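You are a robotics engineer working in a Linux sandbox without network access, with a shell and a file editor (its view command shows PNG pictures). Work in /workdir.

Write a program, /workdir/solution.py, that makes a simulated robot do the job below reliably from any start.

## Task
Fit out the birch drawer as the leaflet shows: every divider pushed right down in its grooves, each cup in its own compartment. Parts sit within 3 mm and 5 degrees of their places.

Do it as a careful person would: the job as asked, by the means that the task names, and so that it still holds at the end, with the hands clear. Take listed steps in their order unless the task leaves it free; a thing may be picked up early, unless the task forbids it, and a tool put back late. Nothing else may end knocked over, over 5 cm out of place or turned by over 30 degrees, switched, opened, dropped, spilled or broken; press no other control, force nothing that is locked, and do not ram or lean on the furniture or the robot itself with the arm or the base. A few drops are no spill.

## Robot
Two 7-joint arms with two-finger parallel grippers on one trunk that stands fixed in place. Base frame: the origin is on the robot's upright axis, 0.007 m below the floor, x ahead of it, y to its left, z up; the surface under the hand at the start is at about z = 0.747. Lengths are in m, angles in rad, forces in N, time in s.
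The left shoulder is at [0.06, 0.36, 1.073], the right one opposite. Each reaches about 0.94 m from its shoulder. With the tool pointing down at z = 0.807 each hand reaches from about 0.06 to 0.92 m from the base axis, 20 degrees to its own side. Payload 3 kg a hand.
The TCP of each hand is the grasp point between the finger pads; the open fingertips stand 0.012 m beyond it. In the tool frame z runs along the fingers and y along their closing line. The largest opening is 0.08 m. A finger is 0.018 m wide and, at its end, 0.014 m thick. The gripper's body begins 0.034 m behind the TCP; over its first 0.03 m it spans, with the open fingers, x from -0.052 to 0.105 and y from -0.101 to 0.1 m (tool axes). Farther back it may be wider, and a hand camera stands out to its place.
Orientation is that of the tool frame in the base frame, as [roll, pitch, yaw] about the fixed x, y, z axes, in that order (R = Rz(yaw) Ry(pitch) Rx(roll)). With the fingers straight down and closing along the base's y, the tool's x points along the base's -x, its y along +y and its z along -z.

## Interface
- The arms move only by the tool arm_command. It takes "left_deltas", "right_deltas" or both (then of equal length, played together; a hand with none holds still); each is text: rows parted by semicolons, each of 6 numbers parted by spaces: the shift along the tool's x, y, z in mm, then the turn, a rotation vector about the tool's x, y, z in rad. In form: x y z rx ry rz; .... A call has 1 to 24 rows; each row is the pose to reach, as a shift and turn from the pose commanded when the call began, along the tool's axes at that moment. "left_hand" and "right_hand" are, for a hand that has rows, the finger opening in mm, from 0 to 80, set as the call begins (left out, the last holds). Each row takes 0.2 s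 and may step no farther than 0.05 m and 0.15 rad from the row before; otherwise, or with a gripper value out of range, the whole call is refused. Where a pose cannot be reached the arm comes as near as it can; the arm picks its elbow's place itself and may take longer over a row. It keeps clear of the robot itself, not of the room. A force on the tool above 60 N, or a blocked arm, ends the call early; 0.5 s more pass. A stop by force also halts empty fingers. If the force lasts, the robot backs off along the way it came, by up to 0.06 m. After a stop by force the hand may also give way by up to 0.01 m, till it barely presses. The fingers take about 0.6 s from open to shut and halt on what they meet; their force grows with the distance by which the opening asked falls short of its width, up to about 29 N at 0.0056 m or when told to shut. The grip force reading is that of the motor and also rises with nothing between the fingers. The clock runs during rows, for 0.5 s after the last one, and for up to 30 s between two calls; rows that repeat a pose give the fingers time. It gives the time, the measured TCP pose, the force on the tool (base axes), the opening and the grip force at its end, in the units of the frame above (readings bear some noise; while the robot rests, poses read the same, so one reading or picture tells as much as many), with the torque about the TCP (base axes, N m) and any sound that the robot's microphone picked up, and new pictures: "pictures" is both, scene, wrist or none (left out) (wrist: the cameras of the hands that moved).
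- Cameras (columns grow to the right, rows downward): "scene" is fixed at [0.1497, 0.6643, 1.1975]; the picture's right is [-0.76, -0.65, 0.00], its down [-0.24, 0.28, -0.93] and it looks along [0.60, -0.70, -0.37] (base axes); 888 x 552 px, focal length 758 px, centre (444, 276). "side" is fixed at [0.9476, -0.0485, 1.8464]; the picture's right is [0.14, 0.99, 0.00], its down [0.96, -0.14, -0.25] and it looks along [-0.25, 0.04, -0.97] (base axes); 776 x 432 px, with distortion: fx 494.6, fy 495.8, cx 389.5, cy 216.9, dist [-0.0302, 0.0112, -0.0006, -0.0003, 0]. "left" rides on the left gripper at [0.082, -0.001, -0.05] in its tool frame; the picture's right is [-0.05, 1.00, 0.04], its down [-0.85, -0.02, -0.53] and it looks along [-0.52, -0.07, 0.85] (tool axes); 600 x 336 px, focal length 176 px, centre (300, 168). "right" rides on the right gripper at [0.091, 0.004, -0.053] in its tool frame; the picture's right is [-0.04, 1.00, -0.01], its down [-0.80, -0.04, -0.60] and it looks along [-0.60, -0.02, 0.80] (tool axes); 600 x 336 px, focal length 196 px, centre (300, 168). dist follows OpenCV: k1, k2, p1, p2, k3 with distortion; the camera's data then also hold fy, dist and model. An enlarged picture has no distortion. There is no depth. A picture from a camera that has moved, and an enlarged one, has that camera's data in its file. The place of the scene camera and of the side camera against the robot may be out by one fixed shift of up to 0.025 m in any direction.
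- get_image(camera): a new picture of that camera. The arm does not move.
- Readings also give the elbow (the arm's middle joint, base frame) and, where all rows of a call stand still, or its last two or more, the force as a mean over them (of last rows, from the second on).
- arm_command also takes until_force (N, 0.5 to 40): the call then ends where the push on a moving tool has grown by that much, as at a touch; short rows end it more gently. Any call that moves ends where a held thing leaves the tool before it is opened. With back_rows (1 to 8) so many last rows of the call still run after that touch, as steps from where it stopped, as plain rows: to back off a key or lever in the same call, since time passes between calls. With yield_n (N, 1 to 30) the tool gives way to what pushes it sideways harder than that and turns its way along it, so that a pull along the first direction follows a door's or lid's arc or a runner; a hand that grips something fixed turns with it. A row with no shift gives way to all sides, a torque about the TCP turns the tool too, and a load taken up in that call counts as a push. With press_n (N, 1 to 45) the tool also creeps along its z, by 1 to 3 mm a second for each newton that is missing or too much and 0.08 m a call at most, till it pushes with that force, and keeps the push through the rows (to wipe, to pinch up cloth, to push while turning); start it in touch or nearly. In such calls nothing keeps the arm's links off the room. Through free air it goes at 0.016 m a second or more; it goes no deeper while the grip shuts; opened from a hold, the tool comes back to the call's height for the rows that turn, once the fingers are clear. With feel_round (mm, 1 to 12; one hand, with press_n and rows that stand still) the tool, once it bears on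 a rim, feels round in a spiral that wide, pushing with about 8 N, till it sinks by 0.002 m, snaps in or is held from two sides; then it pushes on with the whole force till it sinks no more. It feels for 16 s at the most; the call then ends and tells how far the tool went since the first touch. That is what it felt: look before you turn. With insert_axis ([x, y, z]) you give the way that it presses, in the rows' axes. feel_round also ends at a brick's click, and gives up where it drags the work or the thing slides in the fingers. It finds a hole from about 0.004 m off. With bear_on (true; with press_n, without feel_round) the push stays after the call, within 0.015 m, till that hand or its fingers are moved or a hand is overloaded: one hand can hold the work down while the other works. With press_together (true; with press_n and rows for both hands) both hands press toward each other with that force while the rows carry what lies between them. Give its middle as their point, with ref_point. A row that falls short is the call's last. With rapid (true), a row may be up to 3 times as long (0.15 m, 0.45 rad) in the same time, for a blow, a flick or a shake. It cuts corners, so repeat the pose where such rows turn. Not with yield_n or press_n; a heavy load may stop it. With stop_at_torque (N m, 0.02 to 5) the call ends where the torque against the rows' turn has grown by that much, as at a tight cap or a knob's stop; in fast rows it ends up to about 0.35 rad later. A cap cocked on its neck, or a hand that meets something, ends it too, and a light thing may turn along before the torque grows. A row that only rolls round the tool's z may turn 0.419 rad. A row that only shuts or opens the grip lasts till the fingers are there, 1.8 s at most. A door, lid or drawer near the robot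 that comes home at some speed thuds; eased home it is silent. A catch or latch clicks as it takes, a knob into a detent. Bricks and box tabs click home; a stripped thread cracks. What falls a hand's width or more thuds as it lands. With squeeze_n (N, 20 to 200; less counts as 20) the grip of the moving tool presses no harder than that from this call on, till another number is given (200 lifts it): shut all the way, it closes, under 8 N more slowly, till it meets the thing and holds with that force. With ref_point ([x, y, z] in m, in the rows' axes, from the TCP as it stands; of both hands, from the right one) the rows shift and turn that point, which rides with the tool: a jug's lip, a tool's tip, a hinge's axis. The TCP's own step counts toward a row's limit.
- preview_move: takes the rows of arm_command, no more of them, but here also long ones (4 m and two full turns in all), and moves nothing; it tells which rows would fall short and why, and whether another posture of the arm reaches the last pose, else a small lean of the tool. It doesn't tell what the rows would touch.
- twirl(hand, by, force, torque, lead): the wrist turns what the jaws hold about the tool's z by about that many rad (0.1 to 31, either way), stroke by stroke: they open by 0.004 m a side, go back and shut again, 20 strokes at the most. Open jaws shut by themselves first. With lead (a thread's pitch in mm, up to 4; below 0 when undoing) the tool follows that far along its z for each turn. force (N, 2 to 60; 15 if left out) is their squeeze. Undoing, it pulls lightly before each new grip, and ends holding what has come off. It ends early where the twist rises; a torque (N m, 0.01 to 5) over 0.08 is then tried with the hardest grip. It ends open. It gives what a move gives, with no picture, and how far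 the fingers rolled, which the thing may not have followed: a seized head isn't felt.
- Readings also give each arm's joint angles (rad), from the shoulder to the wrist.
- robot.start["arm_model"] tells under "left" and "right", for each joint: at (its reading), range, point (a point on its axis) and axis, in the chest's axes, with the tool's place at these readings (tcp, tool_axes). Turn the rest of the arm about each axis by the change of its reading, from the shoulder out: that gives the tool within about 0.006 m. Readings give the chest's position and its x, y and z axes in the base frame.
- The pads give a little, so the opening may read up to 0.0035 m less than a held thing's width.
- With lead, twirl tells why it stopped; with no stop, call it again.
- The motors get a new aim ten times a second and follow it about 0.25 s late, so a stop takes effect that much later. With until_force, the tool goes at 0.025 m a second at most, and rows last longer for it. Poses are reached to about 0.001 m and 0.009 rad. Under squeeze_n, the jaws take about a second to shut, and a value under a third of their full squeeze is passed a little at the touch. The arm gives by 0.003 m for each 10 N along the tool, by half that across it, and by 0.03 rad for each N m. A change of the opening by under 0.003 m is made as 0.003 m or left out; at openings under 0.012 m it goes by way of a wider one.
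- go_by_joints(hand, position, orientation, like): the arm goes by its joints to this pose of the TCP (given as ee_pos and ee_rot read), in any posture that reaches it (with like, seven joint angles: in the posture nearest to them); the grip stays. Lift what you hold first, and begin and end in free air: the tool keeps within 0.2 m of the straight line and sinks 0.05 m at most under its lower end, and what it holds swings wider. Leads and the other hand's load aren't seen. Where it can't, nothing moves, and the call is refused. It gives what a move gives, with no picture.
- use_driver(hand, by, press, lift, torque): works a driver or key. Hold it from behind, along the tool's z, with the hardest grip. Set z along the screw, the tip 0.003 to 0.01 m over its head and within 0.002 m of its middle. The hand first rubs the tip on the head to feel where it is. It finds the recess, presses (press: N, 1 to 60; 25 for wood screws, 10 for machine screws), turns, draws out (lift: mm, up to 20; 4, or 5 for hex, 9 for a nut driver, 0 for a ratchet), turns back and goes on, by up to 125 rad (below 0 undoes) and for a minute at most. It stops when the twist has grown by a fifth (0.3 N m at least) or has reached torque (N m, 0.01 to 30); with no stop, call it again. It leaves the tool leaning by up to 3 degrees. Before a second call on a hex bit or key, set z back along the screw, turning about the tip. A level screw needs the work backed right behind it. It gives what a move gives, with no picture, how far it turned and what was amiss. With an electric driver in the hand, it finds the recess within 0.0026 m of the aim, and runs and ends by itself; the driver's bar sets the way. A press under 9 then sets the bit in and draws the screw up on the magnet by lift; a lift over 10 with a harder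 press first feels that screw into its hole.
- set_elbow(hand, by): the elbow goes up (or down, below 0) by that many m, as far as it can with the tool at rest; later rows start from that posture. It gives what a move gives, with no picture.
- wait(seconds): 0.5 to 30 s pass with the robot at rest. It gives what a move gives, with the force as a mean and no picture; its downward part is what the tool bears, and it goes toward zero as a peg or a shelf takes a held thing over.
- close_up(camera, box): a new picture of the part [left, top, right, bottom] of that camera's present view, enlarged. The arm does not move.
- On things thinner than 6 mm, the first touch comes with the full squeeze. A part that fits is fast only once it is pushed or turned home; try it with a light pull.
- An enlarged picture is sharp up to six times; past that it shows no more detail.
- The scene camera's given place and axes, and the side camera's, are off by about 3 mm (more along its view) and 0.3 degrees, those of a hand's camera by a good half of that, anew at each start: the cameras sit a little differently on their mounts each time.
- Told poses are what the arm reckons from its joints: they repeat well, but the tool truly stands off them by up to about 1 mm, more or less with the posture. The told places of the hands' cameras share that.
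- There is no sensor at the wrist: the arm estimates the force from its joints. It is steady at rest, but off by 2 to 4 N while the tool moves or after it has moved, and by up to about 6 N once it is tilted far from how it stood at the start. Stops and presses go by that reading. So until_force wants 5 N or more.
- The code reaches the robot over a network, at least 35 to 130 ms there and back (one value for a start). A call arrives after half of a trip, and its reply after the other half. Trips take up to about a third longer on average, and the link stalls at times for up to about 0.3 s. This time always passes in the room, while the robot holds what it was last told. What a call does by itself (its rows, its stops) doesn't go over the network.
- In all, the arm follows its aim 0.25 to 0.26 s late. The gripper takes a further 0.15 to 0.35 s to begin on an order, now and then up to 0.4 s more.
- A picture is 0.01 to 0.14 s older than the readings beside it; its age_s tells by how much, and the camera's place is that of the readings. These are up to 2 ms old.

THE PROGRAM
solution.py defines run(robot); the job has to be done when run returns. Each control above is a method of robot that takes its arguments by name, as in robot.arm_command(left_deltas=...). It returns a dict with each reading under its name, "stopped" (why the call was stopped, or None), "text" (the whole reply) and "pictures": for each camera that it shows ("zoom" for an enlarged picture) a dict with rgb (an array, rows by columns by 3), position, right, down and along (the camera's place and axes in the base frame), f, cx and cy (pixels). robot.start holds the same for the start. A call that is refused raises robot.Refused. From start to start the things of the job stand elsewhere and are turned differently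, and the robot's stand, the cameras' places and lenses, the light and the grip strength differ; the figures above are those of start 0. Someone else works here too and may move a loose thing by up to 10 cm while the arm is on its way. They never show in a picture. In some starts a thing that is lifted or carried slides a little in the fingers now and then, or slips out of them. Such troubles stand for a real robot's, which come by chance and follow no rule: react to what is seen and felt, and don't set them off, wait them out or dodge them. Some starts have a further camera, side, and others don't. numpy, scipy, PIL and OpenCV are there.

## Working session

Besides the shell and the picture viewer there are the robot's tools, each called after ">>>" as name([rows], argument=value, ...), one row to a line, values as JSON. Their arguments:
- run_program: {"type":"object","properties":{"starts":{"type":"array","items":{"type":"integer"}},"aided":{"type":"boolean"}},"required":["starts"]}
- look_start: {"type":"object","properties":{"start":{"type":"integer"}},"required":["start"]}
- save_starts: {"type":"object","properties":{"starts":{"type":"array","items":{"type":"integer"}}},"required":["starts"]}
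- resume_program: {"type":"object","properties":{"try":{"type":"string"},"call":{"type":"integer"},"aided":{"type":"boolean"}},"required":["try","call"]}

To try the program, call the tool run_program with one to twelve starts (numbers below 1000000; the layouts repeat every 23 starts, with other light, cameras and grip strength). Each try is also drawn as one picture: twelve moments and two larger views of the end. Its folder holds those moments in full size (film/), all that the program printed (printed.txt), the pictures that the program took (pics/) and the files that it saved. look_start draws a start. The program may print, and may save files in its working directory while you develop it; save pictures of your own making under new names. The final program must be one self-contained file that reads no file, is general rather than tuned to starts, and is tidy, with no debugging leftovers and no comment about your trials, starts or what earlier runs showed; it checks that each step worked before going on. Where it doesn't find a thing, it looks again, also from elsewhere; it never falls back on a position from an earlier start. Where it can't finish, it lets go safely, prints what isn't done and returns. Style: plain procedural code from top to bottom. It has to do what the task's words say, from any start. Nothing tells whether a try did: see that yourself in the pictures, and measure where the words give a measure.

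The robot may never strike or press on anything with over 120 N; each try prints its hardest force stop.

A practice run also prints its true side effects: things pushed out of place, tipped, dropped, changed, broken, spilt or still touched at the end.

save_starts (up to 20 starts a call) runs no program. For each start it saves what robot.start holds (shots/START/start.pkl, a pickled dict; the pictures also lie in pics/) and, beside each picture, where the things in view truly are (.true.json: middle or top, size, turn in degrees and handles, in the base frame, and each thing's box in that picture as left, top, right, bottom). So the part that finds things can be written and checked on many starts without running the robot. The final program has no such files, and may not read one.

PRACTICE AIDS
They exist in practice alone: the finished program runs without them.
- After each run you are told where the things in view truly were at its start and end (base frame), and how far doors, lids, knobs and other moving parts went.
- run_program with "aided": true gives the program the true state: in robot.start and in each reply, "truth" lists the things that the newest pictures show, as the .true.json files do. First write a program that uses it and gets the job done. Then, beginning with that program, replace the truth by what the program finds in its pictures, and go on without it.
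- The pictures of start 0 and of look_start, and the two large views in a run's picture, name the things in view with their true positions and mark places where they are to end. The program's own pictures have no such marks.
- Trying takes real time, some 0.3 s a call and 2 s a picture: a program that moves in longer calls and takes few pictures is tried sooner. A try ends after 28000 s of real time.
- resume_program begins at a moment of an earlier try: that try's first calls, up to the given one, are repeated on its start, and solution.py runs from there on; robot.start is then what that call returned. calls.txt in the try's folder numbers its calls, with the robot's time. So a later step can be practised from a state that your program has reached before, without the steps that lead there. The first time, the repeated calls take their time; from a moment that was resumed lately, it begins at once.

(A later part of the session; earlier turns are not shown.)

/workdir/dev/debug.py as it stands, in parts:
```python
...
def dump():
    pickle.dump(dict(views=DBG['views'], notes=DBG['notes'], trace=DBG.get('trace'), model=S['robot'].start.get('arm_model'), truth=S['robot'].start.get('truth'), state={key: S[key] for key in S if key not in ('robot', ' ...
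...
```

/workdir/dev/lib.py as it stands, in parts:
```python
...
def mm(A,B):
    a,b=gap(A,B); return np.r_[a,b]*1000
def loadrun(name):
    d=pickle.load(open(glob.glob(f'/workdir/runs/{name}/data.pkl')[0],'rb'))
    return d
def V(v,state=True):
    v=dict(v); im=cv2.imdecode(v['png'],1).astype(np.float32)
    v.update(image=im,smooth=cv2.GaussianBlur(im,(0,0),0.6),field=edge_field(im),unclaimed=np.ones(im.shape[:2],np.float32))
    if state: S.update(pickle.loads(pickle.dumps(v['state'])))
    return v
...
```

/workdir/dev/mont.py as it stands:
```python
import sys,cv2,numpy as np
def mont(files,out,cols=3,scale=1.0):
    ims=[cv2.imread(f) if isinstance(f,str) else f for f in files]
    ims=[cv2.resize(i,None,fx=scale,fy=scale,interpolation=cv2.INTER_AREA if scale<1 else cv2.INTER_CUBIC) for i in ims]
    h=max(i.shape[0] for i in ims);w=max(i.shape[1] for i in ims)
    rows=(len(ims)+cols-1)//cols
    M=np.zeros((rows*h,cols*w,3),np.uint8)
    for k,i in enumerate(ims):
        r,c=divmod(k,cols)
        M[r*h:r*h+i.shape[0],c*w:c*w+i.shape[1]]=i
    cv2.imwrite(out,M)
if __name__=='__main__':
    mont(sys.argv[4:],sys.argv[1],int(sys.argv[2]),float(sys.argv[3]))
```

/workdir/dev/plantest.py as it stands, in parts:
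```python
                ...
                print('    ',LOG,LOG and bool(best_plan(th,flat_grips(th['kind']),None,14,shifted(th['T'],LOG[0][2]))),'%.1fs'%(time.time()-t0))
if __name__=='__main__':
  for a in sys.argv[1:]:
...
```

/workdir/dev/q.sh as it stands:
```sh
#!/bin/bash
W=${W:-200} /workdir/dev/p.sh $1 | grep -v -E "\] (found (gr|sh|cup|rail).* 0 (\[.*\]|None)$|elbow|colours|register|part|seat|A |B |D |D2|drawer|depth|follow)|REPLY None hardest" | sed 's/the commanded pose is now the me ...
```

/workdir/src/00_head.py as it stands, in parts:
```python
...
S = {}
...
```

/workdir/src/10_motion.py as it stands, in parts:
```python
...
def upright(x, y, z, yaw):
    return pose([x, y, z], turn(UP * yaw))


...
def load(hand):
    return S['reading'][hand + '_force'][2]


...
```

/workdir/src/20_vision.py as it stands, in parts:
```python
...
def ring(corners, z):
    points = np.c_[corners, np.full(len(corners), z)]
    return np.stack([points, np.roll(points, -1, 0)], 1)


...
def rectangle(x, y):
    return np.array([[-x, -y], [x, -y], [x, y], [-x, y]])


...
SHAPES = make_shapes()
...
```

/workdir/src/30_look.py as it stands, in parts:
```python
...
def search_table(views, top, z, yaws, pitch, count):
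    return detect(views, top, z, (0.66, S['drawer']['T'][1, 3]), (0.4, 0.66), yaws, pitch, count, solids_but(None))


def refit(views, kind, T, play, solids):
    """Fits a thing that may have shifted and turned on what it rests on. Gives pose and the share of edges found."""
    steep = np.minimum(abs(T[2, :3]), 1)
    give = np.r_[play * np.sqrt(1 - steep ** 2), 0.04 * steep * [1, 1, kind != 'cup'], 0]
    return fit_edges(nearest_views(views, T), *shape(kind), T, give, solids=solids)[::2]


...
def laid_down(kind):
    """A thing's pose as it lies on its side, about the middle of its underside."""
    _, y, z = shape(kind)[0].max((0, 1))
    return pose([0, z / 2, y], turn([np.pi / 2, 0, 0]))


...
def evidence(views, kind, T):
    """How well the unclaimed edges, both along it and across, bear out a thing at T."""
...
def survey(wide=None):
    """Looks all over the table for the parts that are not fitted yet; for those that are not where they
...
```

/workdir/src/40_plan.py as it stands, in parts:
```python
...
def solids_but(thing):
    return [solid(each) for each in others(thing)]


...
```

```bash
cd /workdir; cat src/50_work.py
```

```text
# ---------------------------------------------------------------- handling

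def need(condition, trouble='the arm could not go on'):
    if not condition:
        raise Setback(trouble)


def carrying_height():
    return S['table'] + 0.15


def holds(hand, span):
    return max(span - 0.005, 0.001) < opening(hand) < span + 0.005


def set_fingers(hand, width):
    send(hand, [S['aim'][hand]] * 5, width=width, touching=True)


def relocate(views, thing, play):
    """Fits a resting thing anew, within `play` of where it was. True if it is there."""
    kind, T, solids = thing['kind'], thing['T'], solids_but(thing)
    T = best_shift(views, *shape(kind), T, lattice([play, play, 0], play / 12) @ T[:3, :3], solids)[1]
    T, share = refit(views, kind, T, play, solids)
    log('   relocate', kind, mm(thing['T'], T), '%.2f' % share)
    thing['T'] = T
    return share > 0.35


def take(thing, plan):
    hand, back = plan['hand'], -0.04 * (thing['T'] @ plan['hold'])[:3, 2]
    park(other(hand))
    S['failed'].append(thing['T'] @ plan['grip'])
    need(travel(hand, shifted(thing['T'] @ plan['grip'], back + UP * 0.04), carrying_height(), width=plan['width'], rest=2))
    need(relocate([snap(hand, corners(thing['kind'], thing['T'], 0.01))], thing, 0.006), 'the part is not where it was')
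    goal = thing['T'] @ plan['grip']
    move(hand, shifted(goal, back), goal, until_force=8)
    need(norm(gap(goal, tool(hand))[0]) < 0.004, 'the hand met something')
    set_fingers(hand, 0)
    log('   shut', opening(hand), S['reading'][hand + '_grip_force'])
    if not holds(hand, plan['span']):
        set_fingers(hand, plan['width'])
        raise Setback('the fingers missed the part')
    thing.update(held=inv(plan['hold']), hand=hand, span=plan['span'])
    if not move(hand, shifted(goal, UP * 0.025), until_force=25):
        move(hand, goal, until_force=8)
        let_go(hand, thing)
        raise Setback('the part did not come up')
    S['failed'].pop()


def let_go(hand, thing):
    set_fingers(hand, thing['span'] + LEAVING_PLAY[thing['kind']])
    del thing['held']


def lift(hand, height=0.08):
    return move(hand, shifted(S['aim'][hand], UP * height), step=0.02, rest=2)


def set_down(hand, thing, place):
    goal = place @ inv(thing['held'])
    need(travel(hand, shifted(goal, UP * 0.03), carrying_height()))
    need(holds(hand, thing['span']), 'the part slipped out')
    if move(hand, shifted(goal, UP * 0.003), until_force=8):
        move(hand, shifted(goal, -UP * 0.001), step=0.001, until_force=6, touching=True)
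    log('   down', mm(goal, tool(hand)))
    thing['T'] = place
    let_go(hand, thing)
    lift(hand)


def put_away(hand, thing):
    """Stands a held thing on a free place, or else lays it there."""
    grip, points = inv(thing['held']), hand_points(hand, thing['span'] + LEAVING_PLAY[thing['kind']])
    for lying in (False, True):
        places = [T for place in rest_places(thing, lying) for T in alike(thing, place)]
        costs = resting_costs(hand, places, grip)
        for i in np.argsort(costs):
            if costs[i] < np.inf and clearance(carry(places[i] @ grip, points), solids_but(thing)) > 0.002:
                return set_down(hand, thing, places[i])
    raise Setback('there is no room to put the part down')


def stand_up(giver, thing):
    """Passes a board that is held flat to the other hand, which stands it on the table."""
    taker, way = other(giver), passing(giver, thing)
    if way is None:
        return put_away(giver, thing)
    air, held, grip = way
    goal, span = air @ grip, THICK * S['scale']
    log('   pass', air[:3, 3], air[:3, 0], air[:3, 2], grip[:3, 3], 'pitch %.2f' % np.arcsin(grip[2, 0]))
    before = shifted(goal, 0.04 * (air[:3, 2] - goal[:3, 2]))
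    need(travel(giver, air @ inv(held), carrying_height()))
    need(holds(giver, thing['span']), 'the part slipped out')
    need(travel(taker, shifted(before, [0, 0.08 * side_of(taker), 0]), carrying_height(), width=span + 0.016))
    if move(taker, before, goal, step=0.01, rest=1):
        set_fingers(taker, 0)
    if not holds(taker, span):
        set_fingers(taker, span + 0.016)
        move(taker, before, step=0.01)
        raise Setback('the other hand did not get the part')
    let_go(giver, thing)
    thing.update(T=air, held=inv(grip), hand=taker, span=span)
    away = shifted(S['aim'][giver], 0.04 * (air[:3, 1] - S['aim'][giver][:3, 2]))
    need(move(giver, away, shifted(away, [0, 0.08 * side_of(giver), 0]), step=0.015))
    park(giver)
    put_away(taker, thing)


def drag_ways(thing):
    """Free shifts for a lying board: first those after which it can be taken, then those that give it more room."""
    T, around = thing['T'], solids_but(thing)
    points, grips, ways = carry(T, box_points(shape(thing['kind'])[1])), flat_grips(thing['kind'], True), []
    middle, tight = points.mean(0), min(clearance(points, around, 1), 0) - 0.001
    for yaw, length in zip(*choices(np.radians(np.arange(0, 360, 15)), [0.015, 0.03, 0.045, 0.06, 0.09, 0.12])):
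        shift = turn(UP * yaw) @ [length, 0, 0]
        if any(norm(middle - start) < 0.008 and shift @ tried > 0.7 * length * norm(tried) for start, tried in S['dragged']):
            continue
        if (middle + shift)[0] < NEAREST or overhang((middle + shift)[None]) > 0.01:
            continue
        if min(clearance(points + shift * share, around, 0.01) for share in np.arange(1, 7) / 6) < tight:
            continue
        gain = np.subtract(*(clearance(points + UP * 0.01 + way, around, 0.09) for way in (shift, 0)))
        takes = sum(bool(best_plan(thing, grips, None, 10, shifted(T, shift * share))) for share in (0.8, 1))
        if takes or gain > 0.01:
            ways.append((takes + gain - 0.1 * length, shift))
    return middle, [shift for _, shift in sorted(ways, key=lambda way: -way[0])]


def drag(thing):
    """Slides a lying board, under both fingertips, to where it has more room. False if there is no way to."""
    middle, shifts = drag_ways(thing)
    along, width = thing['T'][:3, 0], min(LENGTH[thing['kind']] / 4, 0.06) * (abs(thing['T'][2, 0]) < 0.05)
    offset, yaw, pitch = choices(both_ways([0, 0.08, 0.16, 0.24]), [0, np.pi], np.arange(-4, 5) / 5)
    yaw += yaw_of(thing['T'])
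    tops = middle + offset[:, None] * along * LENGTH[thing['kind']] + UP * (THICK / 2 + tip_depth(pitch)[:, None])
    touches = pose(tops, tool_axes(yaw + np.pi / 2, pitch))
    for shift in shifts:
        costs = [20 * abs(offset) + 4 * abs(pitch) + sum(strain(hand, T) + crowding(hand, T) for T in (touches, pose(shift) @ touches)) for hand in HANDS]
        for which, i in zip(*np.unravel_index(np.argsort(costs, axis=None), np.shape(costs))):
            hand, touch = HANDS[which], touches[i]
            body = carry(touch, hand_points(hand, width))
            if costs[which][i] < np.inf and clearance(np.r_[body, body + shift / 2, body + shift], solids_but(thing)) > 0.003:
                log('drag', hand, shift, offset[i], pitch[i])
                S['dragged'].append((middle, shift))
                park(other(hand))
                need(travel(hand, shifted(touch, UP * 0.04), carrying_height(), width=width))
                move(hand, shifted(touch, -UP * 0.003), until_force=8, touching=True)
                pressing = at_height(touch, tool(hand)[2, 3] - 0.002)
                move(hand, pressing, rest=1, touching=True)
                move(hand, shifted(pressing, shift), until_force=15, touching=True)
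                lift(hand)
                return True
    return False


def tipped(place, half, lead, trail):
    """A board's pose with its lower corners at +half and -half shifted by lead and trail from their seats."""
    lead, trail = np.array(lead), np.array(trail)
    return place @ pose((lead + trail) / 2, turn(np.cross([0.5 / half, 0, 0], lead - trail)))


def seats(kind, place):
    """For the ends at +x and -x of a board: the middle of the groove's floor, and the groove's height."""
    scale, found = S['scale'], []
    for end in (1, -1):
        point = carry(S['drawer']['T'] @ place, [end * LENGTH[kind] / 2 * scale, 0, 0])
        seat = (point, (DRAWER_HEIGHT - FLOOR) * scale)
        for host in fitted():
            if host['kind'] in ('rail', 'grooved'):
                local = carry(inv(S['drawer']['T'] @ host['place']), point)
                if abs(local[1]) < THICK / 2 and abs(local[0]) < LENGTH[host['kind']] / 2 * scale:
                    seat = (carry(host['T'], local), HEIGHT * scale)
        found.append(seat)
    return found


def measure_drawer(views):
    """Fits the drawer anew, and in it the dividers that have grooves."""
    before = S['drawer']['T']
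    solids = [solid(thing) for thing in S['things']]
    T = best_shift(views, *shape('drawer'), before, lattice([0.008, 0.008, 0], 0.0006), solids)[1]
    T, _, share = fit_edges(views, *shape('drawer'), T, [0.003, 0.003, 0.002, 0.003, 0.003, 0.02, 0], reach=4.0, solids=solids)
    log('   drawer', mm(before, T), '%.2f' % share)
    need(share > 0.55, 'the drawer is not where it was')
    move_drawer_to(T)
    for thing in fitted():
        if thing['kind'] in ('rail', 'grooved'):
            thing['T'] = fit_edges(views, *shape(thing['kind']), thing['T'], [0.0005, 0.0005, 0, 0, 0, 0.003, 0],
                                   solids=solids_but(thing))[0]


def register(views):
    """Corrects the place of the camera that took these views by how they show the drawer."""
    drawer = S['drawer']
    edges = np.concatenate([carry(inv(drawer['T']) @ thing['T'], shape(thing['kind'])[0])
                            for thing in [drawer] + fitted() if thing['kind'] in ('drawer', 'rail', 'grooved')])
    boxes, solids = shape('drawer')[1], [solid(thing) for thing in S['things']]
    across = lattice([0.006, 0.006, 0], 0.0004) @ (inv(drawer['T']) @ views[0]['eye'])[:3, :3].T
    T = best_shift(views, edges, boxes, drawer['T'], across, solids)[1]
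    T, _, share = fit_edges(views, edges, boxes, T, [0.001] * 3 + [0.002] * 3 + [0], solids=solids)
    log('   register', mm(drawer['T'], T), '%.2f' % share)
    for view in views:
        view['eye'] = drawer['T'] @ inv(T) @ view['eye']


def side_views(hand, thing):
    """The idle hand's views of a thing and of the drawer under it, the nearer end first."""
    T, kind = thing['T'], thing['kind']
    points = corners(kind, T, 0.012)
    points = np.concatenate([points + UP * 0.005, np.c_[points[:, :2], np.full(8, S['table'] + 0.04)]])
    near = carry(inv(T), points)[:, 0] * (inv(T) @ tool(other(hand)))[0, 3] > 0
    views = [snap(other(hand), part, 5.0) for part in ([points[near], points[~near]] if kind == 'rail' else [points])]
    for view in views:
        view['blinds'].append((tool(hand), hand_boxes(opening(hand))))
    register(views)
    return views


def measure_part(thing, own, side, play):
    """Fits a part anew: across by the working hand's views, if any, along and in height by the idle hand's.
    Gives the share of its edges found."""
    edges, boxes = shape(thing['kind'])
    solids = solids_but(thing)
    turns = np.arange(-round(play / 0.001), round(play / 0.001) + 1) * 0.001 / edges[..., 0].max()
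    middle = pose(UP * 0.03)
    T = max((best_shift(side, edges, boxes, thing['T'] @ pose(UP * 0.03, turn([0, angle, 0])) @ inv(middle),
                        lattice([play, 0, play], 0.0006), solids) for angle in turns), key=lambda trial: trial[0])[1]
    if thing['kind'] == 'cup':
        T, _, share = fit_edges(own + side, edges, boxes, T, [0.003, 0.003, 0.003, 0.05, 0.05, 0, 0], reach=5.0, solids=solids)
    else:
        T = fit_edges(own, edges, boxes, T, [0, 0.0004, 0, 0.002, 0, 0.004, 0], solids=solids)[0]
        T, _, share = fit_edges(side, edges, boxes, T, [0.002, 0, 0.002, 0, 0.02, 0, 0], solids=solids)
        if len(side) > 1:
            T = best_shift(side[:1], edges, boxes, T, lattice([0.003, 0, 0], 0.0001), solids)[1]
    log('   part', mm(thing['T'], T), '%.2f' % share)
    if share > 0.4:
        thing['T'] = T
    return share > 0.4


def measure_held(hand, thing, own):
    """Finds how a thing sits in the fingers."""
    need(holds(hand, thing['span']), 'the part slipped out')
    T = own[0]['tool'] if own else tool(hand)
    thing['T'] = T @ thing['held']
    side = side_views(hand, thing)
    need(measure_part(thing, own, side, 0.007) or measure_part(thing, own, side, 0.02), 'the part is not seen in the fingers')
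    thing['held'] = inv(T) @ thing['T']


def hover(hand, thing, place):
    """Holds a thing over its place, with the idle hand looking on, and measures both."""
    goal = shifted(S['drawer']['T'] @ place, UP * ((DRAWER_HEIGHT - FLOOR) * S['scale'] + 0.018))
    need(travel(hand, goal @ inv(thing['held']), carrying_height()))
    watch(other(hand), goal)
    thing['T'] = tool(hand) @ thing['held']
    own = [snap(hand)]
    measure_drawer(own)
    measure_held(hand, thing, own)


def push_down(hand, goal):
    """Pushes on, bit by bit, till the tool is at the goal or bears as much as it may; then eases off."""
    for _ in range(30):
        way = tool(hand)[2, 3] - goal[2, 3]
        stride = min(max(way, 0) + 0.003, (HARDEST_PUSH - norm(S['reading'][hand + '_force'])) / ARM_STIFFNESS)
        if stride < 0.001 or not move(hand, at_height(goal, S['aim'][hand][2, 3] - stride), step=0.0025, rest=1, touching=True):
            break
        if way < 0.0015:
            break
    log('   pushed', _, mm(goal, tool(hand)), S['reading'][hand + '_force'])
    move(hand, at_height(goal, tool(hand)[2, 3]), step=0.006, rest=1, touching=True)


def enter_grooves(hand, thing, place, scope):
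    """Feels first one end of a board, then the other, into its groove, and slides it down. True if it went in."""
    half = LENGTH[thing['kind']] / 2 * S['scale']
    ends = np.array([[half, 0, 0], [-half, 0, 0]])
    (front, front_height), (back, back_height) = seats(thing['kind'], place)
    goal = S['drawer']['T'] @ place
    goal = tipped(goal, half, *(carry(inv(goal), [front, back]) - ends))
    log('   seat', mm(S['drawer']['T'] @ place, goal), 'span %.1f' % ((norm(front - back) - 2 * half) * 1000))
    sways = scope * (0.001 + 0.013 * half) * np.array([0] + [1, 1, -1, -1] * 3 + [0])
    depths, nudge = np.linspace(-0.001, 0.0035, len(sways)), scope * 0.0014
    if back_height > front_height:
        half = -half
    high, low = max(front_height, back_height), min(front_height, back_height)
    raised = max(high, low + 0.006)

    def at(along, lead, trail, lead_sway=0.0, trail_sway=0.0):
        along *= np.sign(half)
        return tipped(goal, half, [along, lead_sway, min(lead, trail)], [along, trail_sway, trail]) @ inv(thing['held'])

    need(move(hand, at(-nudge, high + 0.002, raised + 0.002), rest=1))
    log('   A', ends_at(goal, hand, thing, half, high, low))
    lead_down = [at(-nudge, high - depth, raised - depth, lead_sway=sway) for sway, depth in zip(sways, depths)]
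    lead_in = [at(along, high - depths[-1], raised - depths[-1], lead_sway=sway / 2)
               for sway, along in zip(sways[5:], np.linspace(-nudge, nudge, 9))]
    need(move(hand, *lead_down, *lead_in, touching=True))
    log('   B', ends_at(goal, hand, thing, half, high, low))
    trail_down = [at(nudge, high - depths[-1], low - depth, trail_sway=sway) for sway, depth in zip(sways, depths)]
    need(move(hand, at(nudge, high - depths[-1], low + 0.0025), *trail_down, at(nudge / 2, high, low - 0.005), touching=True))
    log('   D', ends_at(goal, hand, thing, half, high, low))
    measure_held(hand, thing, [])
    log('   D2', ends_at(goal, hand, thing, half, high, low))
    if carry(inv(goal) @ thing['T'], ends)[:, 2].max() > low - 0.002:
        log('MISSED THE GROOVE')
        return False
    move(hand, at(0, high, low - 0.008), at(0, high, 0), step=0.004, until_force=12, touching=True)
    log('   depth %.1f' % ((inv(goal) @ tool(hand) @ thing['held'])[2, 3] * 1000))
    push_down(hand, at(0, high, 0))
    thing['T'] = tool(hand) @ thing['held']
    return True


def press(hand, thing, along, depth):
    """Pushes a board down by that depth with the shut fingertips, that far along from its middle."""
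    top = carry(thing['T'], [along, 0, HEIGHT * S['scale']])
    pitches = np.array(sorted(np.arange(-8, 9) / 10, key=abs))
    axes = tool_axes(yaw_of(S['aim'][hand]) + np.pi, pitches)
    touches = pose(top + UP * tip_depth(pitches)[:, None], axes)
    touch = touches[np.maximum(posture(hand, touches)[1], STRETCH - 0.02).argmin()]
    above = shifted(touch, UP * 0.008)
    need(travel(hand, above, above[2, 3]))
    set_fingers(hand, 0)
    push_down(hand, shifted(touch, -UP * depth))
    thing['T'] = shifted(thing['T'], UP * (tool(hand)[2, 3] - touch[2, 3]))
    need(lift(hand, 0.035))


def fit_divider(hand, thing, place):
    for scope in (1.0, 1.0, 1.6):
        hover(hand, thing, place)
        if enter_grooves(hand, thing, place, scope):
            break
    else:
        raise Setback('the divider did not enter its grooves')
    let_go(hand, thing)
    need(lift(hand, 0.055))
    goal, half = S['drawer']['T'] @ place, LENGTH[thing['kind']] / 2 * S['scale']
    for _ in range(20):
        views = side_views(hand, thing)
        need(measure_part(thing, [], views, 0.008) or measure_part(thing, [], views, 0.025), 'the divider is not seen in its grooves')
        proud = carry(inv(goal) @ thing['T'], [[half, 0, 0], [-half, 0, 0]])[:, 2]
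        log('   proud', proud * 1000)
        if proud.max() < 0.0015:
            thing.update(T=goal, place=place)
            return
        # A tight divider goes down more easily end by end.
        press(hand, thing, 0.6 * half * np.sign(proud[0] - proud[1]), min(proud.max(), np.ptp(proud) + 0.004))
    raise Stuck('a divider does not go right down')


def fit_cup(hand, thing, place):
    hover(hand, thing, place)
    goal = S['drawer']['T'] @ place @ inv(thing['held'])
    need(move(hand, shifted(goal, UP * 0.066), shifted(goal, UP * 0.005), step=0.005, until_force=8), 'the cup met something')
    move(hand, goal, step=0.001, until_force=6, touching=True)
    log('   cup', mm(goal, tool(hand)))
    thing['T'] = S['drawer']['T'] @ place
    let_go(hand, thing)
    lift(hand, 0.06)
    views = [snap(hand)]
    measure_drawer(views)
    need(relocate(views, thing, 0.006), 'the cup is not seen in its compartment')
    log('   cup off', (thing['T'] - S['drawer']['T'] @ place)[:2, 3] * 1000)
    if norm((thing['T'] - S['drawer']['T'] @ place)[:2, 3]) < 0.0018:
        thing['place'] = place


def slid():
    return (S['drawer']['T'][:3, 3] - S['home']) * [1, 1, 0]


def slide_drawer(shift):
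    """Takes the drawer by its near wall and slides it over the table."""
    def grip():
        T = upright(*S['drawer']['T'][:3, 3], wrap(yaw_of(S['drawer']['T']), np.pi))
        return T @ pose(np.array([(WALL - DRAWER_DEPTH) / 2, 0, DRAWER_HEIGHT - 0.012]) * S['scale'], tool_axes(-side_of(hand) * np.pi / 2))

    hand = HANDS[int(S['drawer']['T'][1, 3] < 0)]
    park(other(hand))
    need(travel(hand, shifted(grip(), UP * 0.08), carrying_height(), width=0.04, rest=2))
    measure_drawer([snap(hand)])
    need(move(hand, shifted(grip(), UP * 0.04), grip(), until_force=8), 'the hand met something')
    set_fingers(hand, 0)
    move(hand, shifted(grip(), shift), step=0.005, until_force=25, touching=True)
    set_fingers(hand, 0.04)
    lift(hand)
    follow_drawer(look_down([S['drawer']['T'][:2, 3] + shift[:2] + (0, y) for y in (0.11, -0.11)]))


def pull_drawer():
    """Draws the drawer nearer, which makes room for the hand behind it. False if it is as near as it may come."""
    T = S['drawer']['T']
    way = min(corners('drawer', T)[:, 0].min() - NEAREST - 0.055, 0.08)
    if way < 0.02:
        return False
    log('pull', way)
    points, solids = carry(T, box_points(shape('drawer')[1][:1]) + UP * 0.02), [solid(thing) for thing in loose()]
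    shifts = [turn(UP * (wrap(yaw_of(T), np.pi) + angle)) @ [-way, 0, 0] for angle in (0, 0.1, -0.1, 0.2, -0.2, 0.4, -0.4)]
    slide_drawer(max(shifts, key=lambda shift: clearance(np.r_[points + shift / 2, points + shift], solids, 0.03)))
    return True


def relay_plan(thing, limit):
    """A way to bring a thing to where it can be taken better."""
    kind, standing, lying = thing['kind'], rest_places(thing)[:3], rest_places(thing, True)
    if kind != 'cup':
        ways = (edge_grips(kind), standing), (flat_grips(kind), None)
    else:
        ways = (rim_grips(0.3), standing), (body_grips(), standing), (body_grips(), lying), (end_grips(), lying), (rim_grips(0.9), standing)
    for grips, places in ways:
        plan = best_plan(thing, grips, places, limit)
        if plan:
            return plan


def relay(thing, limit):
    plan = relay_plan(thing, limit)
    if plan:
        log(thing['name'], 'relay', tell(plan))
        take(thing, plan)
        if thing['kind'] != 'cup' and plan['span'] > 2 * THICK:
            stand_up(plan['hand'], thing)
        else:
            set_down(plan['hand'], thing, plan['goal'])
    return bool(plan)


def make_room(thing):
    """Moves the drawer away from a part behind it, or else a lying board away from what hems it in. False if neither can be done."""
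    x, y, _ = thing['T'][:3, 3] - S['drawer']['T'][:3, 3]
    if x > max(0.6 * abs(y), DRAWER_DEPTH / 2) and pull_drawer():
        return True
    if thing['kind'] != 'cup' and thing['T'][2, 1] > 0.8 and drag(thing):
        survey()
        return True
    return False


def bring(name, kind, place):
    """Brings a part to its place or, if no grip serves for that, a step nearer to it. True once it is fitted."""
    parts = sorted((thing for thing in loose() if thing['name'] in (name, kind)), key=lambda thing: thing['T'][0, 3])
    need(parts, 'it is not seen')
    if any(relay(thing, 14) or make_room(thing) for thing in parts if thing['T'][2, 2] < 0.99):
        return False
    standing = [thing for thing in parts if thing['T'][2, 2] >= 0.99]
    for thing in standing:
        plan = best_plan(thing, rim_grips(0.3) if kind == 'cup' else edge_grips(kind), [S['drawer']['T'] @ place], 3.5)
        if plan:
            log(name, 'direct', tell(plan))
            take(thing, plan)
            (fit_cup if kind == 'cup' else fit_divider)(plan['hand'], thing, inv(S['drawer']['T']) @ plan['goal'])
            park(other(plan['hand']))
            return 'place' in thing
    if not any(relay(thing, 14) for thing in standing) and not any(map(make_room, standing)):
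        need(any(relay(thing, 30) for thing in parts), 'there is no way to take it')
    return False


def free_hands():
    """Puts down whatever is held, and takes both hands out of the way."""
    for thing in S['things']:
        if 'held' in thing and holds(thing['hand'], thing['span']):
            hand = thing['hand']
            park(other(hand))
            try:
                put_away(hand, thing)
            except Setback:
                if holds(hand, thing['span']):
                    move(hand, at_height(S['aim'][hand], S['table'] + 0.02), until_force=6)
                    let_go(hand, thing)
        thing.pop('held', None)
    for hand in sorted(HANDS, key=lambda hand: tool(hand)[0, 3]):
        if opening(hand) < 0.014:
            set_fingers(hand, 0.02)
        park(hand)


def do_step(name, kind, place):
    done, setbacks = False, 0
    for _ in range(16):
        try:
            done = done or bring(name, kind, place)
            if done and norm(slid()) > 0.02:
                slide_drawer(-slid())
            elif done:
                return
        except Setback as setback:
            setbacks += 1
            if setbacks > 7:
                break
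            print('%s: %s; looking again.' % (name, setback))
            log('SETBACK', truth_now())
            free_hands()
            survey()
    raise Stuck('the %s could not be fitted' % name)
```

```bash
cd /workdir; cat dev/p.sh; ls runs | tail -8; W=170 dev/q.sh 042_start141 | tail -60
```

```text
#!/bin/bash
grep -v "^ *$" /workdir/runs/$1/printed.txt | sed 's/  */ /g; s/\[ /[/g; s/the force on the tool changed by as much as was asked.*/FORCE/' | cut -c1-${W:-170}
040_start97
041_start123
042_start138
042_start139
042_start140
042_start141
042_start142
042_start149
[2] calib left 0.6060606060606061 [2.4 -3.56 0.81 0.08 0.09 -0.73]
[4] calib right 0.97 [-1.6 -0.73 3.24 0.18 0.15 -1.51]
[37] leaflet 0.78 [949.96 -36.1 745.07] -0.7997222423194363
[77] rail relay left cost 7.0 span 10 [56.02 0. 38.46] pitch -0.30 roll 0.10
[80] relocate rail [4.73 -5.19 -0. 0. -0. -5.09] 0.81
[82] shut 0.0092 39.5
[83] DROP rail [0.86 0.11 0.85]
[85] REPLY None heard: thud
rail: the arm could not go on; looking again.
[88] SETBACK [('long drawer rail', [0.916, 0.036, 0.741], 89.0, 90)]
rail: it is not seen; looking again.
[161] SETBACK [('long drawer rail', [0.916, 0.036, 0.741], 89.0, 90)]
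[232] found rail 0.21 [941.5 -16.45 745.21] -89 40 [-25.5 52.45]
[232] rail relay left cost 11.3 span 10 [-173.84 0. 33.46] pitch -0.20 roll 0.05
[235] relocate rail [-3.31 1.73 -4.21 -0.28 -11.91 -8.51] 0.38
[237] shut 0.0 30.2
rail: the fingers missed the part; looking again.
[239] SETBACK [('long drawer rail', [0.916, 0.036, 0.741], 89.0, 90)]
[311] found rail 0.18 [926.48 67.41 763.61] -84 41 [-10.48 -31.41]
[311] rail relay left cost 7.0 span 10 [-131.35 0. 33.46] pitch -0.00 roll 0.00
[314] relocate rail [11.1 0.82 -6.57 -1.97 -33.12 9.65] 0.39
[316] shut 0.0 30.9
rail: the fingers missed the part; looking again.
[318] SETBACK [('long drawer rail', [0.916, 0.036, 0.741], 89.0, 90)]
[389] found rail 0.19 [941.78 -24.68 744.63] -90 41 [-25.78 60.68]
[389] rail relay left cost 13.5 span 10 [-173.84 0. 38.46] pitch 0.20 roll 0.10
[392] relocate rail [-4.03 -3.53 2.32 0. -13.36 0.46] 0.43
[394] shut 0.0 30.3
rail: the fingers missed the part; looking again.
[396] SETBACK [('long drawer rail', [0.916, 0.036, 0.741], 89.0, 90)]
[468] found rail 0.17 [936.58 -30.1 749.66] -89 42 [-20.58 66.1 ]
[468] pull 0.08
[485] rail relay right cost 7.7 span 10 [94.65 0. 38.46] pitch -0.00 roll 0.10
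[488] relocate rail [4.11 3.77 -2.74 0.29 -4.68 -9.79] 0.49
[490] shut 0.0 29.7
rail: the fingers missed the part; looking again.
[492] SETBACK [('birch drawer', [0.591, -0.04, 0.765], 89.0, 0), ('long drawer rail', [0.916, 0.036, 0.741], 89.0, 90)]
[562] found rail 0.21 [934.58 -9.27 752.45] -90 41 [-18.58 45.27]
[562] rail relay right cost 7.4 span 10 [94.65 0. 38.46] pitch -0.10 roll 0.05
[567] relocate rail [-5.68 3.61 -4.35 -0.21 9.26 -11.37] 0.47
[569] shut 0.0 30.4
rail: the fingers missed the part; looking again.
[571] SETBACK [('birch drawer', [0.591, -0.04, 0.765], 89.0, 0), ('long drawer rail', [0.916, 0.036, 0.741], 89.0, 90)]
[641] found rail 0.17 [909.21 90.11 783.91] -80 42 [6.79 -54.11]
[641] rail relay left cost 0.8 span 10 [-0. 0. 33.46] pitch -0.00 roll 0.00
[644] relocate rail [6.36 5. -3.93 11.07 -58.21 9.4 ] 0.40
[646] shut 0.0 30.4
[647] STUCK the rail could not be fitted
```

```bash
cd /workdir; ls runs/042_start141 runs/042_start141/film | head -40; cat dev/lib.py dev/show.py; python3 - <<'P'
import pickle
d=pickle.load(open('runs/042_start141/data.pkl','rb'))
print([(v['call'],v['by'][:6]) for v in d['views']][:40])
P
```

```text
runs/042_start141:
calls.txt
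data.pkl
film
film.png
pics
printed.txt
solution.py

runs/042_start141/film:
00_0s.png
01_39s.png
02_105s.png
03_134s.png
04_225s.png
05_338s.png
06_466s.png
07_649s.png
08_897s.png
09_995s.png
10_1152s.png
11_1242s.png
import glob,pickle,sys,time
sys.path.insert(0,'/workdir/dev')
from mont import mont
for f in sorted(glob.glob('/workdir/src/*.py')): exec(compile(open(f).read(),f,'exec'))
np.set_printoptions(precision=4,suppress=True,linewidth=160)
def mkview(p):
    im=p['rgb'].astype(np.float32)
    return dict(image=im,smooth=cv2.GaussianBlur(im,(0,0),0.6),eye=eye_of(p),f=p['f'],centre=np.array([p['cx'],p['cy']]),tool=p['tool'],blinds=[(p['tool'],hand_boxes(p['width']))],hand=p['hand'],tag=p.get('tag'),width=p['width'])
def sets():
    for f in sorted(glob.glob('/workdir/runs/00[67]_start*/data.pkl')):
        d=pickle.load(open(f,'rb')); d['views']=[mkview(p) for p in d['pics']]; d['name']=f.split('/')[-2]; yield d
def draw(view,items,k=2,solids=()):
    im=cv2.resize(view['image'].astype(np.uint8),None,fx=k,fy=k,interpolation=cv2.INTER_CUBIC)[:,:,::-1].copy()
    for edges,boxes,T in items:
        p,_=visible_marks(view,edges,T,list(solids)+[(T2,b) for _,b,T2 in items])
        if len(p)==0: continue
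        for u,v in (project(view,carry(T,p))+0.5)*k-0.5:
            cv2.circle(im,(int(round(u)),int(round(v))),1 if k>1.5 else 0,(255,0,255),-1)
    return im
def item(kind,T,s): return SHAPES[kind]['edges']*s,SHAPES[kind]['boxes']*s,T
def top_outline(kind,s):
    e=SHAPES[kind]['edges']; return e[(e[:,:,2]>e[:,:,2].max()-1e-6).all(1)]*s
def log(*a): print(*a)
def mm(A,B):
    a,b=gap(A,B); return np.r_[a,b]*1000
def loadrun(name):
    d=pickle.load(open(glob.glob(f'/workdir/runs/{name}/data.pkl')[0],'rb'))
    return d
def V(v,state=True):
    v=dict(v); im=cv2.imdecode(v['png'],1).astype(np.float32)
    v.update(image=im,smooth=cv2.GaussianBlur(im,(0,0),0.6),field=edge_field(im),unclaimed=np.ones(im.shape[:2],np.float32))
    if state: S.update(pickle.loads(pickle.dumps(v['state'])))
    return v
def bgr(v): return cv2.imdecode(v['png'],1)[:,:,::-1].copy()
def at_call(d,*calls): return [v for c in calls for v in d['views'] if v['call']==c]
exec(open('/workdir/dev/lib.py').read())
d=loadrun(sys.argv[1]); ims=[]
for v in at_call(d,*map(int,sys.argv[3:])):
    im=bgr(v); cv2.putText(im,str(v['call']),(4,16),0,0.6,(0,255,255),2); ims.append(im)
mont(ims,'/workdir/dev/'+sys.argv[2],3 if len(ims)>4 else 2)
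[(2, 'calibr'), (4, 'calibr'), (7, 'find_d'), (9, 'find_d'), (11, 'look_d'), (13, 'look_d'), (15, 'look_d'), (17, 'look_d'), (19, 'look_d'), (21, 'look_d'), (24, 'look_d'), (26, 'look_d'), (28, 'look_d'), (30, 'look_d'), (32, 'look_d'), (34, 'look_d'), (37, 'look_d'), (40, 'look_d'), (43, 'look_d'), (45, 'look_d'), (49, 'look_d'), (51, 'look_d'), (53, 'look_d'), (55, 'look_d'), (57, 'look_d'), (60, 'look_d'), (62, 'look_d'), (64, 'look_d'), (66, 'look_d'), (68, 'look_d'), (70, 'look_d'), (72, 'look_d'), (74, 'look_d'), (77, 'look_d'), (80, 'take'), (93, 'look_d'), (95, 'look_d'), (97, 'look_d'), (99, 'look_d'), (101, 'look_d')]
```

```bash
cd /workdir; python3 - <<'P'
import pickle
d=pickle.load(open('runs/042_start141/data.pkl','rb'))
print([(v['call'],v['eye'][:2,3].round(2).tolist()) for v in d['views']][35:66])
P
python3 dev/show.py 042_start141 a.png 95 97 99 110 112 114
```

```text
[(93, [0.47, 0.06]), (95, [0.63, 0.06]), (97, [0.71, 0.06]), (99, [0.74, 0.31]), (101, [0.66, 0.31]), (103, [0.49, 0.28]), (107, [0.47, -0.16]), (109, [0.66, -0.16]), (111, [0.73, -0.16]), (113, [0.74, -0.41]), (115, [0.66, -0.41]), (117, [0.49, -0.38]), (120, [0.66, 0.49]), (123, [0.38, -0.01]), (126, [0.58, -0.03]), (128, [0.68, -0.03]), (132, [0.7, 0.19]), (134, [0.7, 0.37]), (136, [0.57, 0.37]), (138, [0.57, 0.19]), (140, [0.38, 0.19]), (143, [0.38, -0.09]), (145, [0.58, -0.07]), (147, [0.69, -0.07]), (149, [0.71, -0.29]), (151, [0.7, -0.47]), (153, [0.57, -0.47]), (155, [0.57, -0.29]), (157, [0.38, -0.29]), (160, [0.58, 0.49]), (164, [0.47, 0.06])]
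```

View /workdir/dev/a.png

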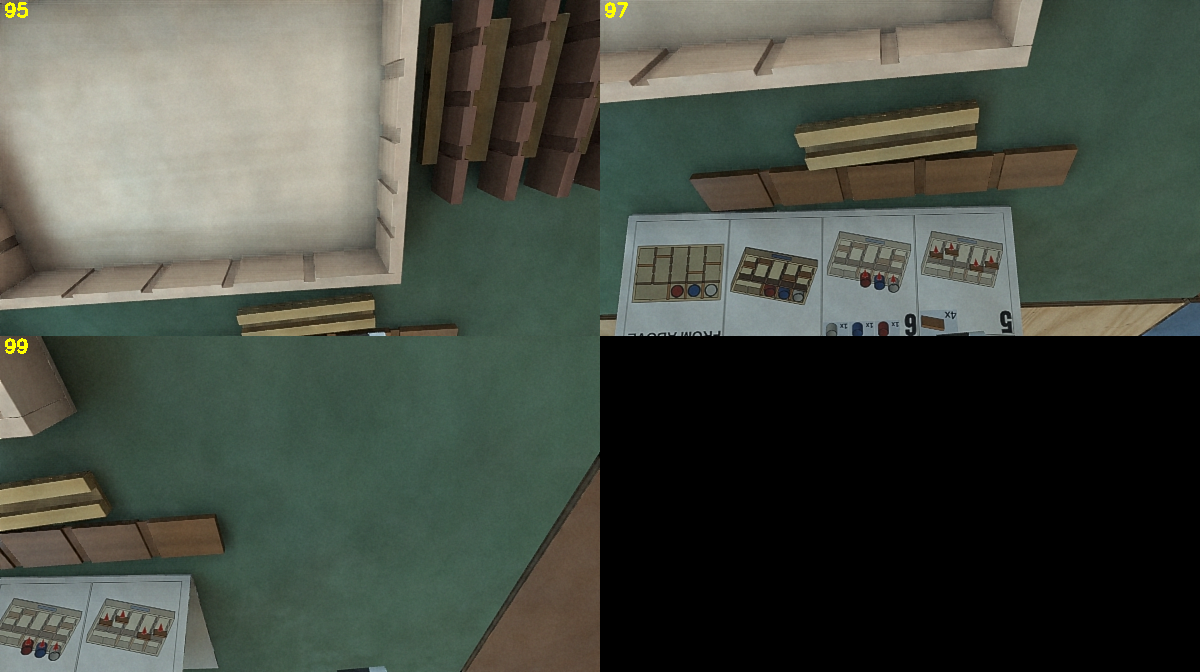

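View /workdir/runs/042_start141/film/04_225s.png

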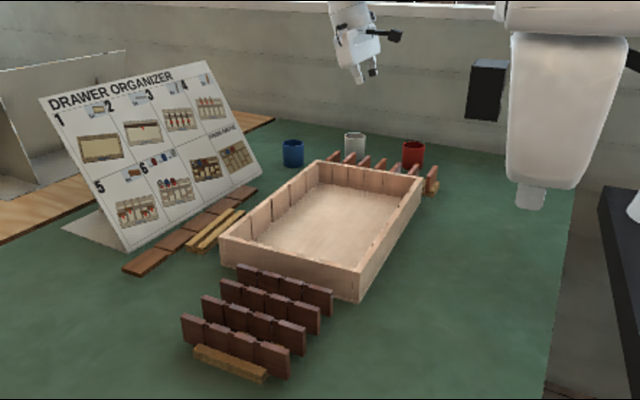

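```bash
cd /workdir; cat dev/first.py dev/fallen.py dev/plantest.py; cat > dev/resurvey.py <<'P'
# resurvey.py RUN CALL : replays the survey whose first view follows CALL
exec(open('/workdir/dev/lib.py').read())
def off(t): return ''
def replay(run, call):
    global look_down
    d=loadrun(run); vs=[v for v in d['views'] if v['call']>call and v['by']=='look_down']
    V(vs[0]); S.setdefault('dragged',[]); it=iter(vs); seen=[]
    for t in S['things']: t.pop('held',None)
    def look_down(targets):
        out=[V(next(it),False) for _ in targets]; seen.extend(out); return out
    globals()['look_down']=look_down
    t0=time.time(); survey(); print('time %.0f'%(time.time()-t0))
    return seen
if __name__=='__main__':
    views=replay(sys.argv[1],int(sys.argv[2]))
    pickle.dump(dict(S),open('/workdir/dev/found_%s.pkl'%sys.argv[1],'wb'))
P
cat > /tmp/t.py <<'P'
__name__='x'
exec(open('/workdir/dev/resurvey.py').read())
views=replay('042_start141',88)
T=upright(0.916,0.036,S['table'],np.radians(89))@laid_down('rail')
print(evidence(views,'rail',T))
T2,sh=refit(views,'rail',T,0.002,solids_but(None)); print(mm(T,T2),sh,evidence(views,'rail',T2))
x,y,z=(SHAPES['rail']['hull']*S['scale']).max((0,1))
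for h in (0.01,0.022): print(np.array(search_table(views, ring(rectangle(x, z / 2), 0), S['table']+h, np.arange(0, np.pi, 0.005 / x), 0.003, 6)))
P
python3 /tmp/t.py
```

```text
exec(open('/workdir/dev/rec.py').read().split("if __name__")[0])
for name in sys.argv[1:]:
    d=loadrun(name); vs=[v for v in d['views'] if v['by']=='look_down'][:13]; wide=V([v for v in d['views'] if v['by']=='find_drawer'][-2])
    views=[V(v) for v in vs]; S['things']=[]; S.setdefault('failed',[]); LOG.clear(); t0=time.time()
    truth=[dict(t,kind=KIND.get(t['name'],'cup')) for t in d['truth'] if t['name'] in KIND or 'organizer cup' in t['name']]
    n=[0]
    def look_down(t):
        n[0]+=1
        if n[0]>1: raise Stuck('second')
        return views
    try: survey(wide)
    except Stuck: print('SECOND LOOK')
    sc=[a[2] for a in LOG if a[0]=='   found']
    print(name,' '.join('%s%s%s'%(t['kind'][0],s[1:],'' if match(t['kind'],t['T'],truth)[1]<3.5 else '(!%.0f)'%match(t['kind'],t['T'],truth)[1]) for t,s in zip(S['things'],sc)),[a[1].round(2).tolist() for a in LOG if a[0]=='   colours'],
      all(match('cup',t['T'],truth)[0]['name'].split()[0]==t['name'].split()[0] for t in S['things'] if t['kind']=='cup'),[a[0] for a in LOG if a[0].startswith('leaf')],'%.0fs'%(time.time()-t0),flush=True)
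exec(open('/workdir/dev/lib.py').read())
KIND = {'long drawer rail': 'rail', 'grooved divider': 'grooved', 'short divider': 'short'}
def case(name):
    d=loadrun(name); vs=d['views'][d['notes'][0]:]
    truth={}
    for v in vs:
        for t in v['truth'] or []: truth[(t['name'],)+tuple(np.round(t['centre'],2))]=t
    truth=[dict(t,kind=KIND.get(t['name'],'cup')) for t in truth.values() if t['name'] in KIND or 'organizer cup' in t['name']]
    return d,vs,truth
exec(open('/workdir/dev/rec.py').read().split("if __name__")[0])
exec(open('/workdir/dev/debug.py').read().split('def tell(p)')[1].join(['def tell(p)','']))
def park(h): raise Stuck()
def report(k):
    S.setdefault('dragged',[])
    for th in loose():
        if th['T'][2,2]<0.99:
            t0=time.time(); p=relay_plan(th,14); print(k,th['kind'],centre(th['kind'],th['T']).round(3),'tilt %.0f'%np.degrees(np.arccos(th['T'][2,2])),p and tell(p),p and 'goal' in p and 'goal up %.1f'%p['goal'][2,2],'%.1fs'%(time.time()-t0))
            if not p and th['kind']!='cup' and th['T'][2,1]>0.8:
                t0=time.time(); LOG.clear()
                try: drag(th)
                except Stuck: pass
                print('    ',LOG,LOG and bool(best_plan(th,flat_grips(th['kind']),None,14,shifted(th['T'],LOG[0][2]))),'%.1fs'%(time.time()-t0))
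if __name__=='__main__':
  for a in sys.argv[1:]:
    k=int(a[:2]); S.update(pickle.load(open('/workdir/dev/found%d.pkl'%k,'rb')))
    if a[2:]: move_drawer_to(shifted(S['drawer']['T'],[float(a[2:]),0,0]))
    report(a)
   follow [ 0.0387  0.4239  0.      0.     -0.      0.7905] 0.65
   follow [-0.7272 -0.6395 -0.     -0.      0.     -3.6132] 0.61
   found rail 0.18 [906.7885  91.9178 787.5529] -80 43 
   found grooved 0.42 [650.1363 317.9026 745.1475] -2 0 
   found grooved 0.37 [649.2175 274.0814 744.1784] 178 0 
   found grooved 0.32 [646.6155 187.6261 744.1784] 178 0 
   found grooved 0.31 [856.8346  33.2511 780.1127] -113 51 
   found short 0.47 [ 734.6633 -321.8636  740.4473] -90 1 
   found short 0.44 [ 774.9909 -317.24    741.0191] -92 1 
   found short 0.42 [ 613.6066 -302.6167  740.9544] -92 0 
   found short 0.37 [ 693.9696 -314.2063  738.3837] 88 0 
   found short 0.37 [ 653.6604 -312.6549  738.3837] 88 0 
   found short 0.35 [ 530.3342 -315.5294  744.1784] 88 0 
   found short 0.35 [ 571.8915 -309.9728  744.1784] 88 0 
   found cup 0.61 [ 603.4897 -437.9571  735.4861] 157 1 
   found cup 0.60 [ 765.5743 -446.8363  735.5073] -122 1 
   found cup 0.37 [ 888.8677 -330.0379  738.3837] 0 0 
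   colours [-0.3407 -0.0037  0.2077] ('red cup', 'white cup', 'blue cup')
time 206
0.11268602188269293
[ 1.8419 -0.     -3.3266  0.      4.2131  0.    ] 0.6250861474844934 0.24140707936498115
[[ 0.3796  0.912   0.0368  1.5598]
 [ 0.3654  0.75   -0.0202  1.5598]
 [ 0.3232  0.588  -0.0142  1.533 ]
 [ 0.3101  0.582  -0.0652  1.5598]
 [ 0.2764  0.744  -0.2212  0.0538]
 [ 0.2692  0.75   -0.0712  1.5598]]
[[ 0.3387  0.582  -0.0622  1.5598]
 [ 0.336   0.747  -0.0322  1.5598]
 [ 0.3117  0.747  -0.0202  1.5598]
 [ 0.3072  0.588  -0.0172  1.533 ]
 [ 0.2908  0.582  -0.0292  1.5598]
 [ 0.2828  0.759  -0.0322  1.5598]]
```

```bash
cd /workdir; W=230 dev/q.sh 042_start140 | grep -v -E "relocate|shut 0.0[01]|pushed|proud" | tail -50
```

```text
[503] grooved relay left cost 3.6 span 10 [58.12 0. 35.09] pitch -0.00 roll 0.00
[508] shut 0.0 42.8
grooved divider: the fingers missed the part; looking again.
[510] SETBACK [('birch drawer', [0.628, -0.034, 0.775], -91.0, 0), ('grooved divider', [0.71, 0.363, 0.773], 159.0, 0), ('grooved divider', [0.595, 0.056, 0.795], 170.0, 17)]
[541] found grooved 0.30 [856.34 -15.17 792.47] -119 52 [-266.34 21.17]
[541] grooved relay left cost 3.7 span 10 [58.12 0. 35.09] pitch -0.00 roll 0.00
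grooved divider: the part is not where it was; looking again.
[545] SETBACK [('birch drawer', [0.628, -0.034, 0.775], -91.0, 0), ('grooved divider', [0.71, 0.363, 0.773], 159.0, 0), ('grooved divider', [0.595, 0.056, 0.795], 170.0, 17)]
[577] found grooved 0.29 [856.15 -10.74 792.5 ] -119 53 [-266.15 16.74]
[577] grooved relay left cost 4.1 span 10 [20.04 0. 35.09] pitch 0.70 roll 0.00
grooved divider: the part is not where it was; looking again.
[581] SETBACK [('birch drawer', [0.628, -0.034, 0.775], -91.0, 0), ('grooved divider', [0.71, 0.363, 0.773], 159.0, 0), ('grooved divider', [0.595, 0.056, 0.795], 170.0, 17)]
[612] found grooved 0.23 [858.46 -17.26 790.97] -119 54 [-268.46 23.26]
[612] grooved relay left cost 5.2 span 10 [58.12 0. 35.09] pitch 0.50 roll 0.00
grooved divider: the part is not where it was; looking again.
[616] SETBACK [('birch drawer', [0.628, -0.034, 0.775], -91.0, 0), ('grooved divider', [0.71, 0.363, 0.773], 159.0, 0), ('grooved divider', [0.595, 0.056, 0.795], 170.0, 17)]
[647] found grooved 0.23 [859.08 -8.43 792.75] -116 53 [-269.08 14.43]
[647] grooved relay left cost 5.8 span 10 [58.12 0. 44.09] pitch -0.00 roll 0.00
grooved divider: the part is not where it was; looking again.
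[651] SETBACK [('birch drawer', [0.628, -0.034, 0.775], -91.0, 0), ('grooved divider', [0.71, 0.363, 0.773], 159.0, 0), ('grooved divider', [0.595, 0.056, 0.795], 170.0, 17)]
[683] found grooved 0.23 [859.95 -7.49 790.52] -117 54 [-269.95 13.49]
[683] grooved relay left cost 5.8 span 10 [58.12 0. 40.09] pitch 0.50 roll 0.00
[688] shut 0.0 43.0
grooved divider: the fingers missed the part; looking again.
[690] SETBACK [('birch drawer', [0.628, -0.034, 0.775], -91.0, 0), ('grooved divider', [0.71, 0.363, 0.773], 159.0, 0), ('grooved divider', [0.595, 0.056, 0.795], 170.0, 17)]
[760] grooved divider direct left cost 1.1 span 10 [20.04 0. 35.09] pitch -0.00 roll 0.00
grooved divider: it is not seen; looking again.
[786] SETBACK [('birch drawer', [0.628, -0.033, 0.775], -91.0, 0), ('grooved divider', [0.595, 0.056, 0.795], 170.0, 17)]
[854] found grooved 0.26 [856.51 -17.04 790.15] -117 51 [-267.51 23.04]
[854] grooved relay left cost 3.5 span 10 [58.12 0. 35.09] pitch -0.00 roll 0.00
[859] shut 0.0 42.3
grooved divider: the fingers missed the part; looking again.
[861] SETBACK [('birch drawer', [0.628, -0.033, 0.775], -91.0, 0), ('grooved divider', [0.595, 0.056, 0.795], 170.0, 17)]
[892] found grooved 0.28 [859.31 -11.49 788.44] -116 50 [-270.31 17.49]
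[892] grooved relay left cost 5.8 span 10 [20.04 0. 35.09] pitch -0.30 roll 0.20
[897] shut 0.0 42.9
grooved divider: the fingers missed the part; looking again.
[899] SETBACK [('birch drawer', [0.628, -0.033, 0.775], -91.0, 0), ('grooved divider', [0.595, 0.056, 0.795], 170.0, 17)]
[967] found grooved 0.26 [845.39 -7.64 798.12] -120 58 [-256.39 13.64]
[967] grooved relay left cost 3.0 span 10 [20.04 0. 35.09] pitch 0.40 roll 0.00
[972] shut 0.0 42.9
grooved divider: the fingers missed the part; looking again.
[974] SETBACK [('birch drawer', [0.628, -0.033, 0.775], -91.0, 0), ('grooved divider', [0.595, 0.056, 0.795], 170.0, 17)]
grooved divider: it is not seen; looking again.
[1043] SETBACK [('birch drawer', [0.628, -0.033, 0.775], -91.0, 0), ('grooved divider', [0.595, 0.056, 0.795], 170.0, 17)]
grooved divider: it is not seen; looking again.
[1112] SETBACK [('birch drawer', [0.628, -0.033, 0.775], -91.0, 0), ('grooved divider', [0.595, 0.056, 0.795], 170.0, 17)]
grooved divider: it is not seen; looking again.
[1182] SETBACK [('birch drawer', [0.628, -0.033, 0.775], -91.0, 0), ('grooved divider', [0.595, 0.056, 0.795], 170.0, 17)]
[1252] STUCK the grooved divider could not be fitted
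```

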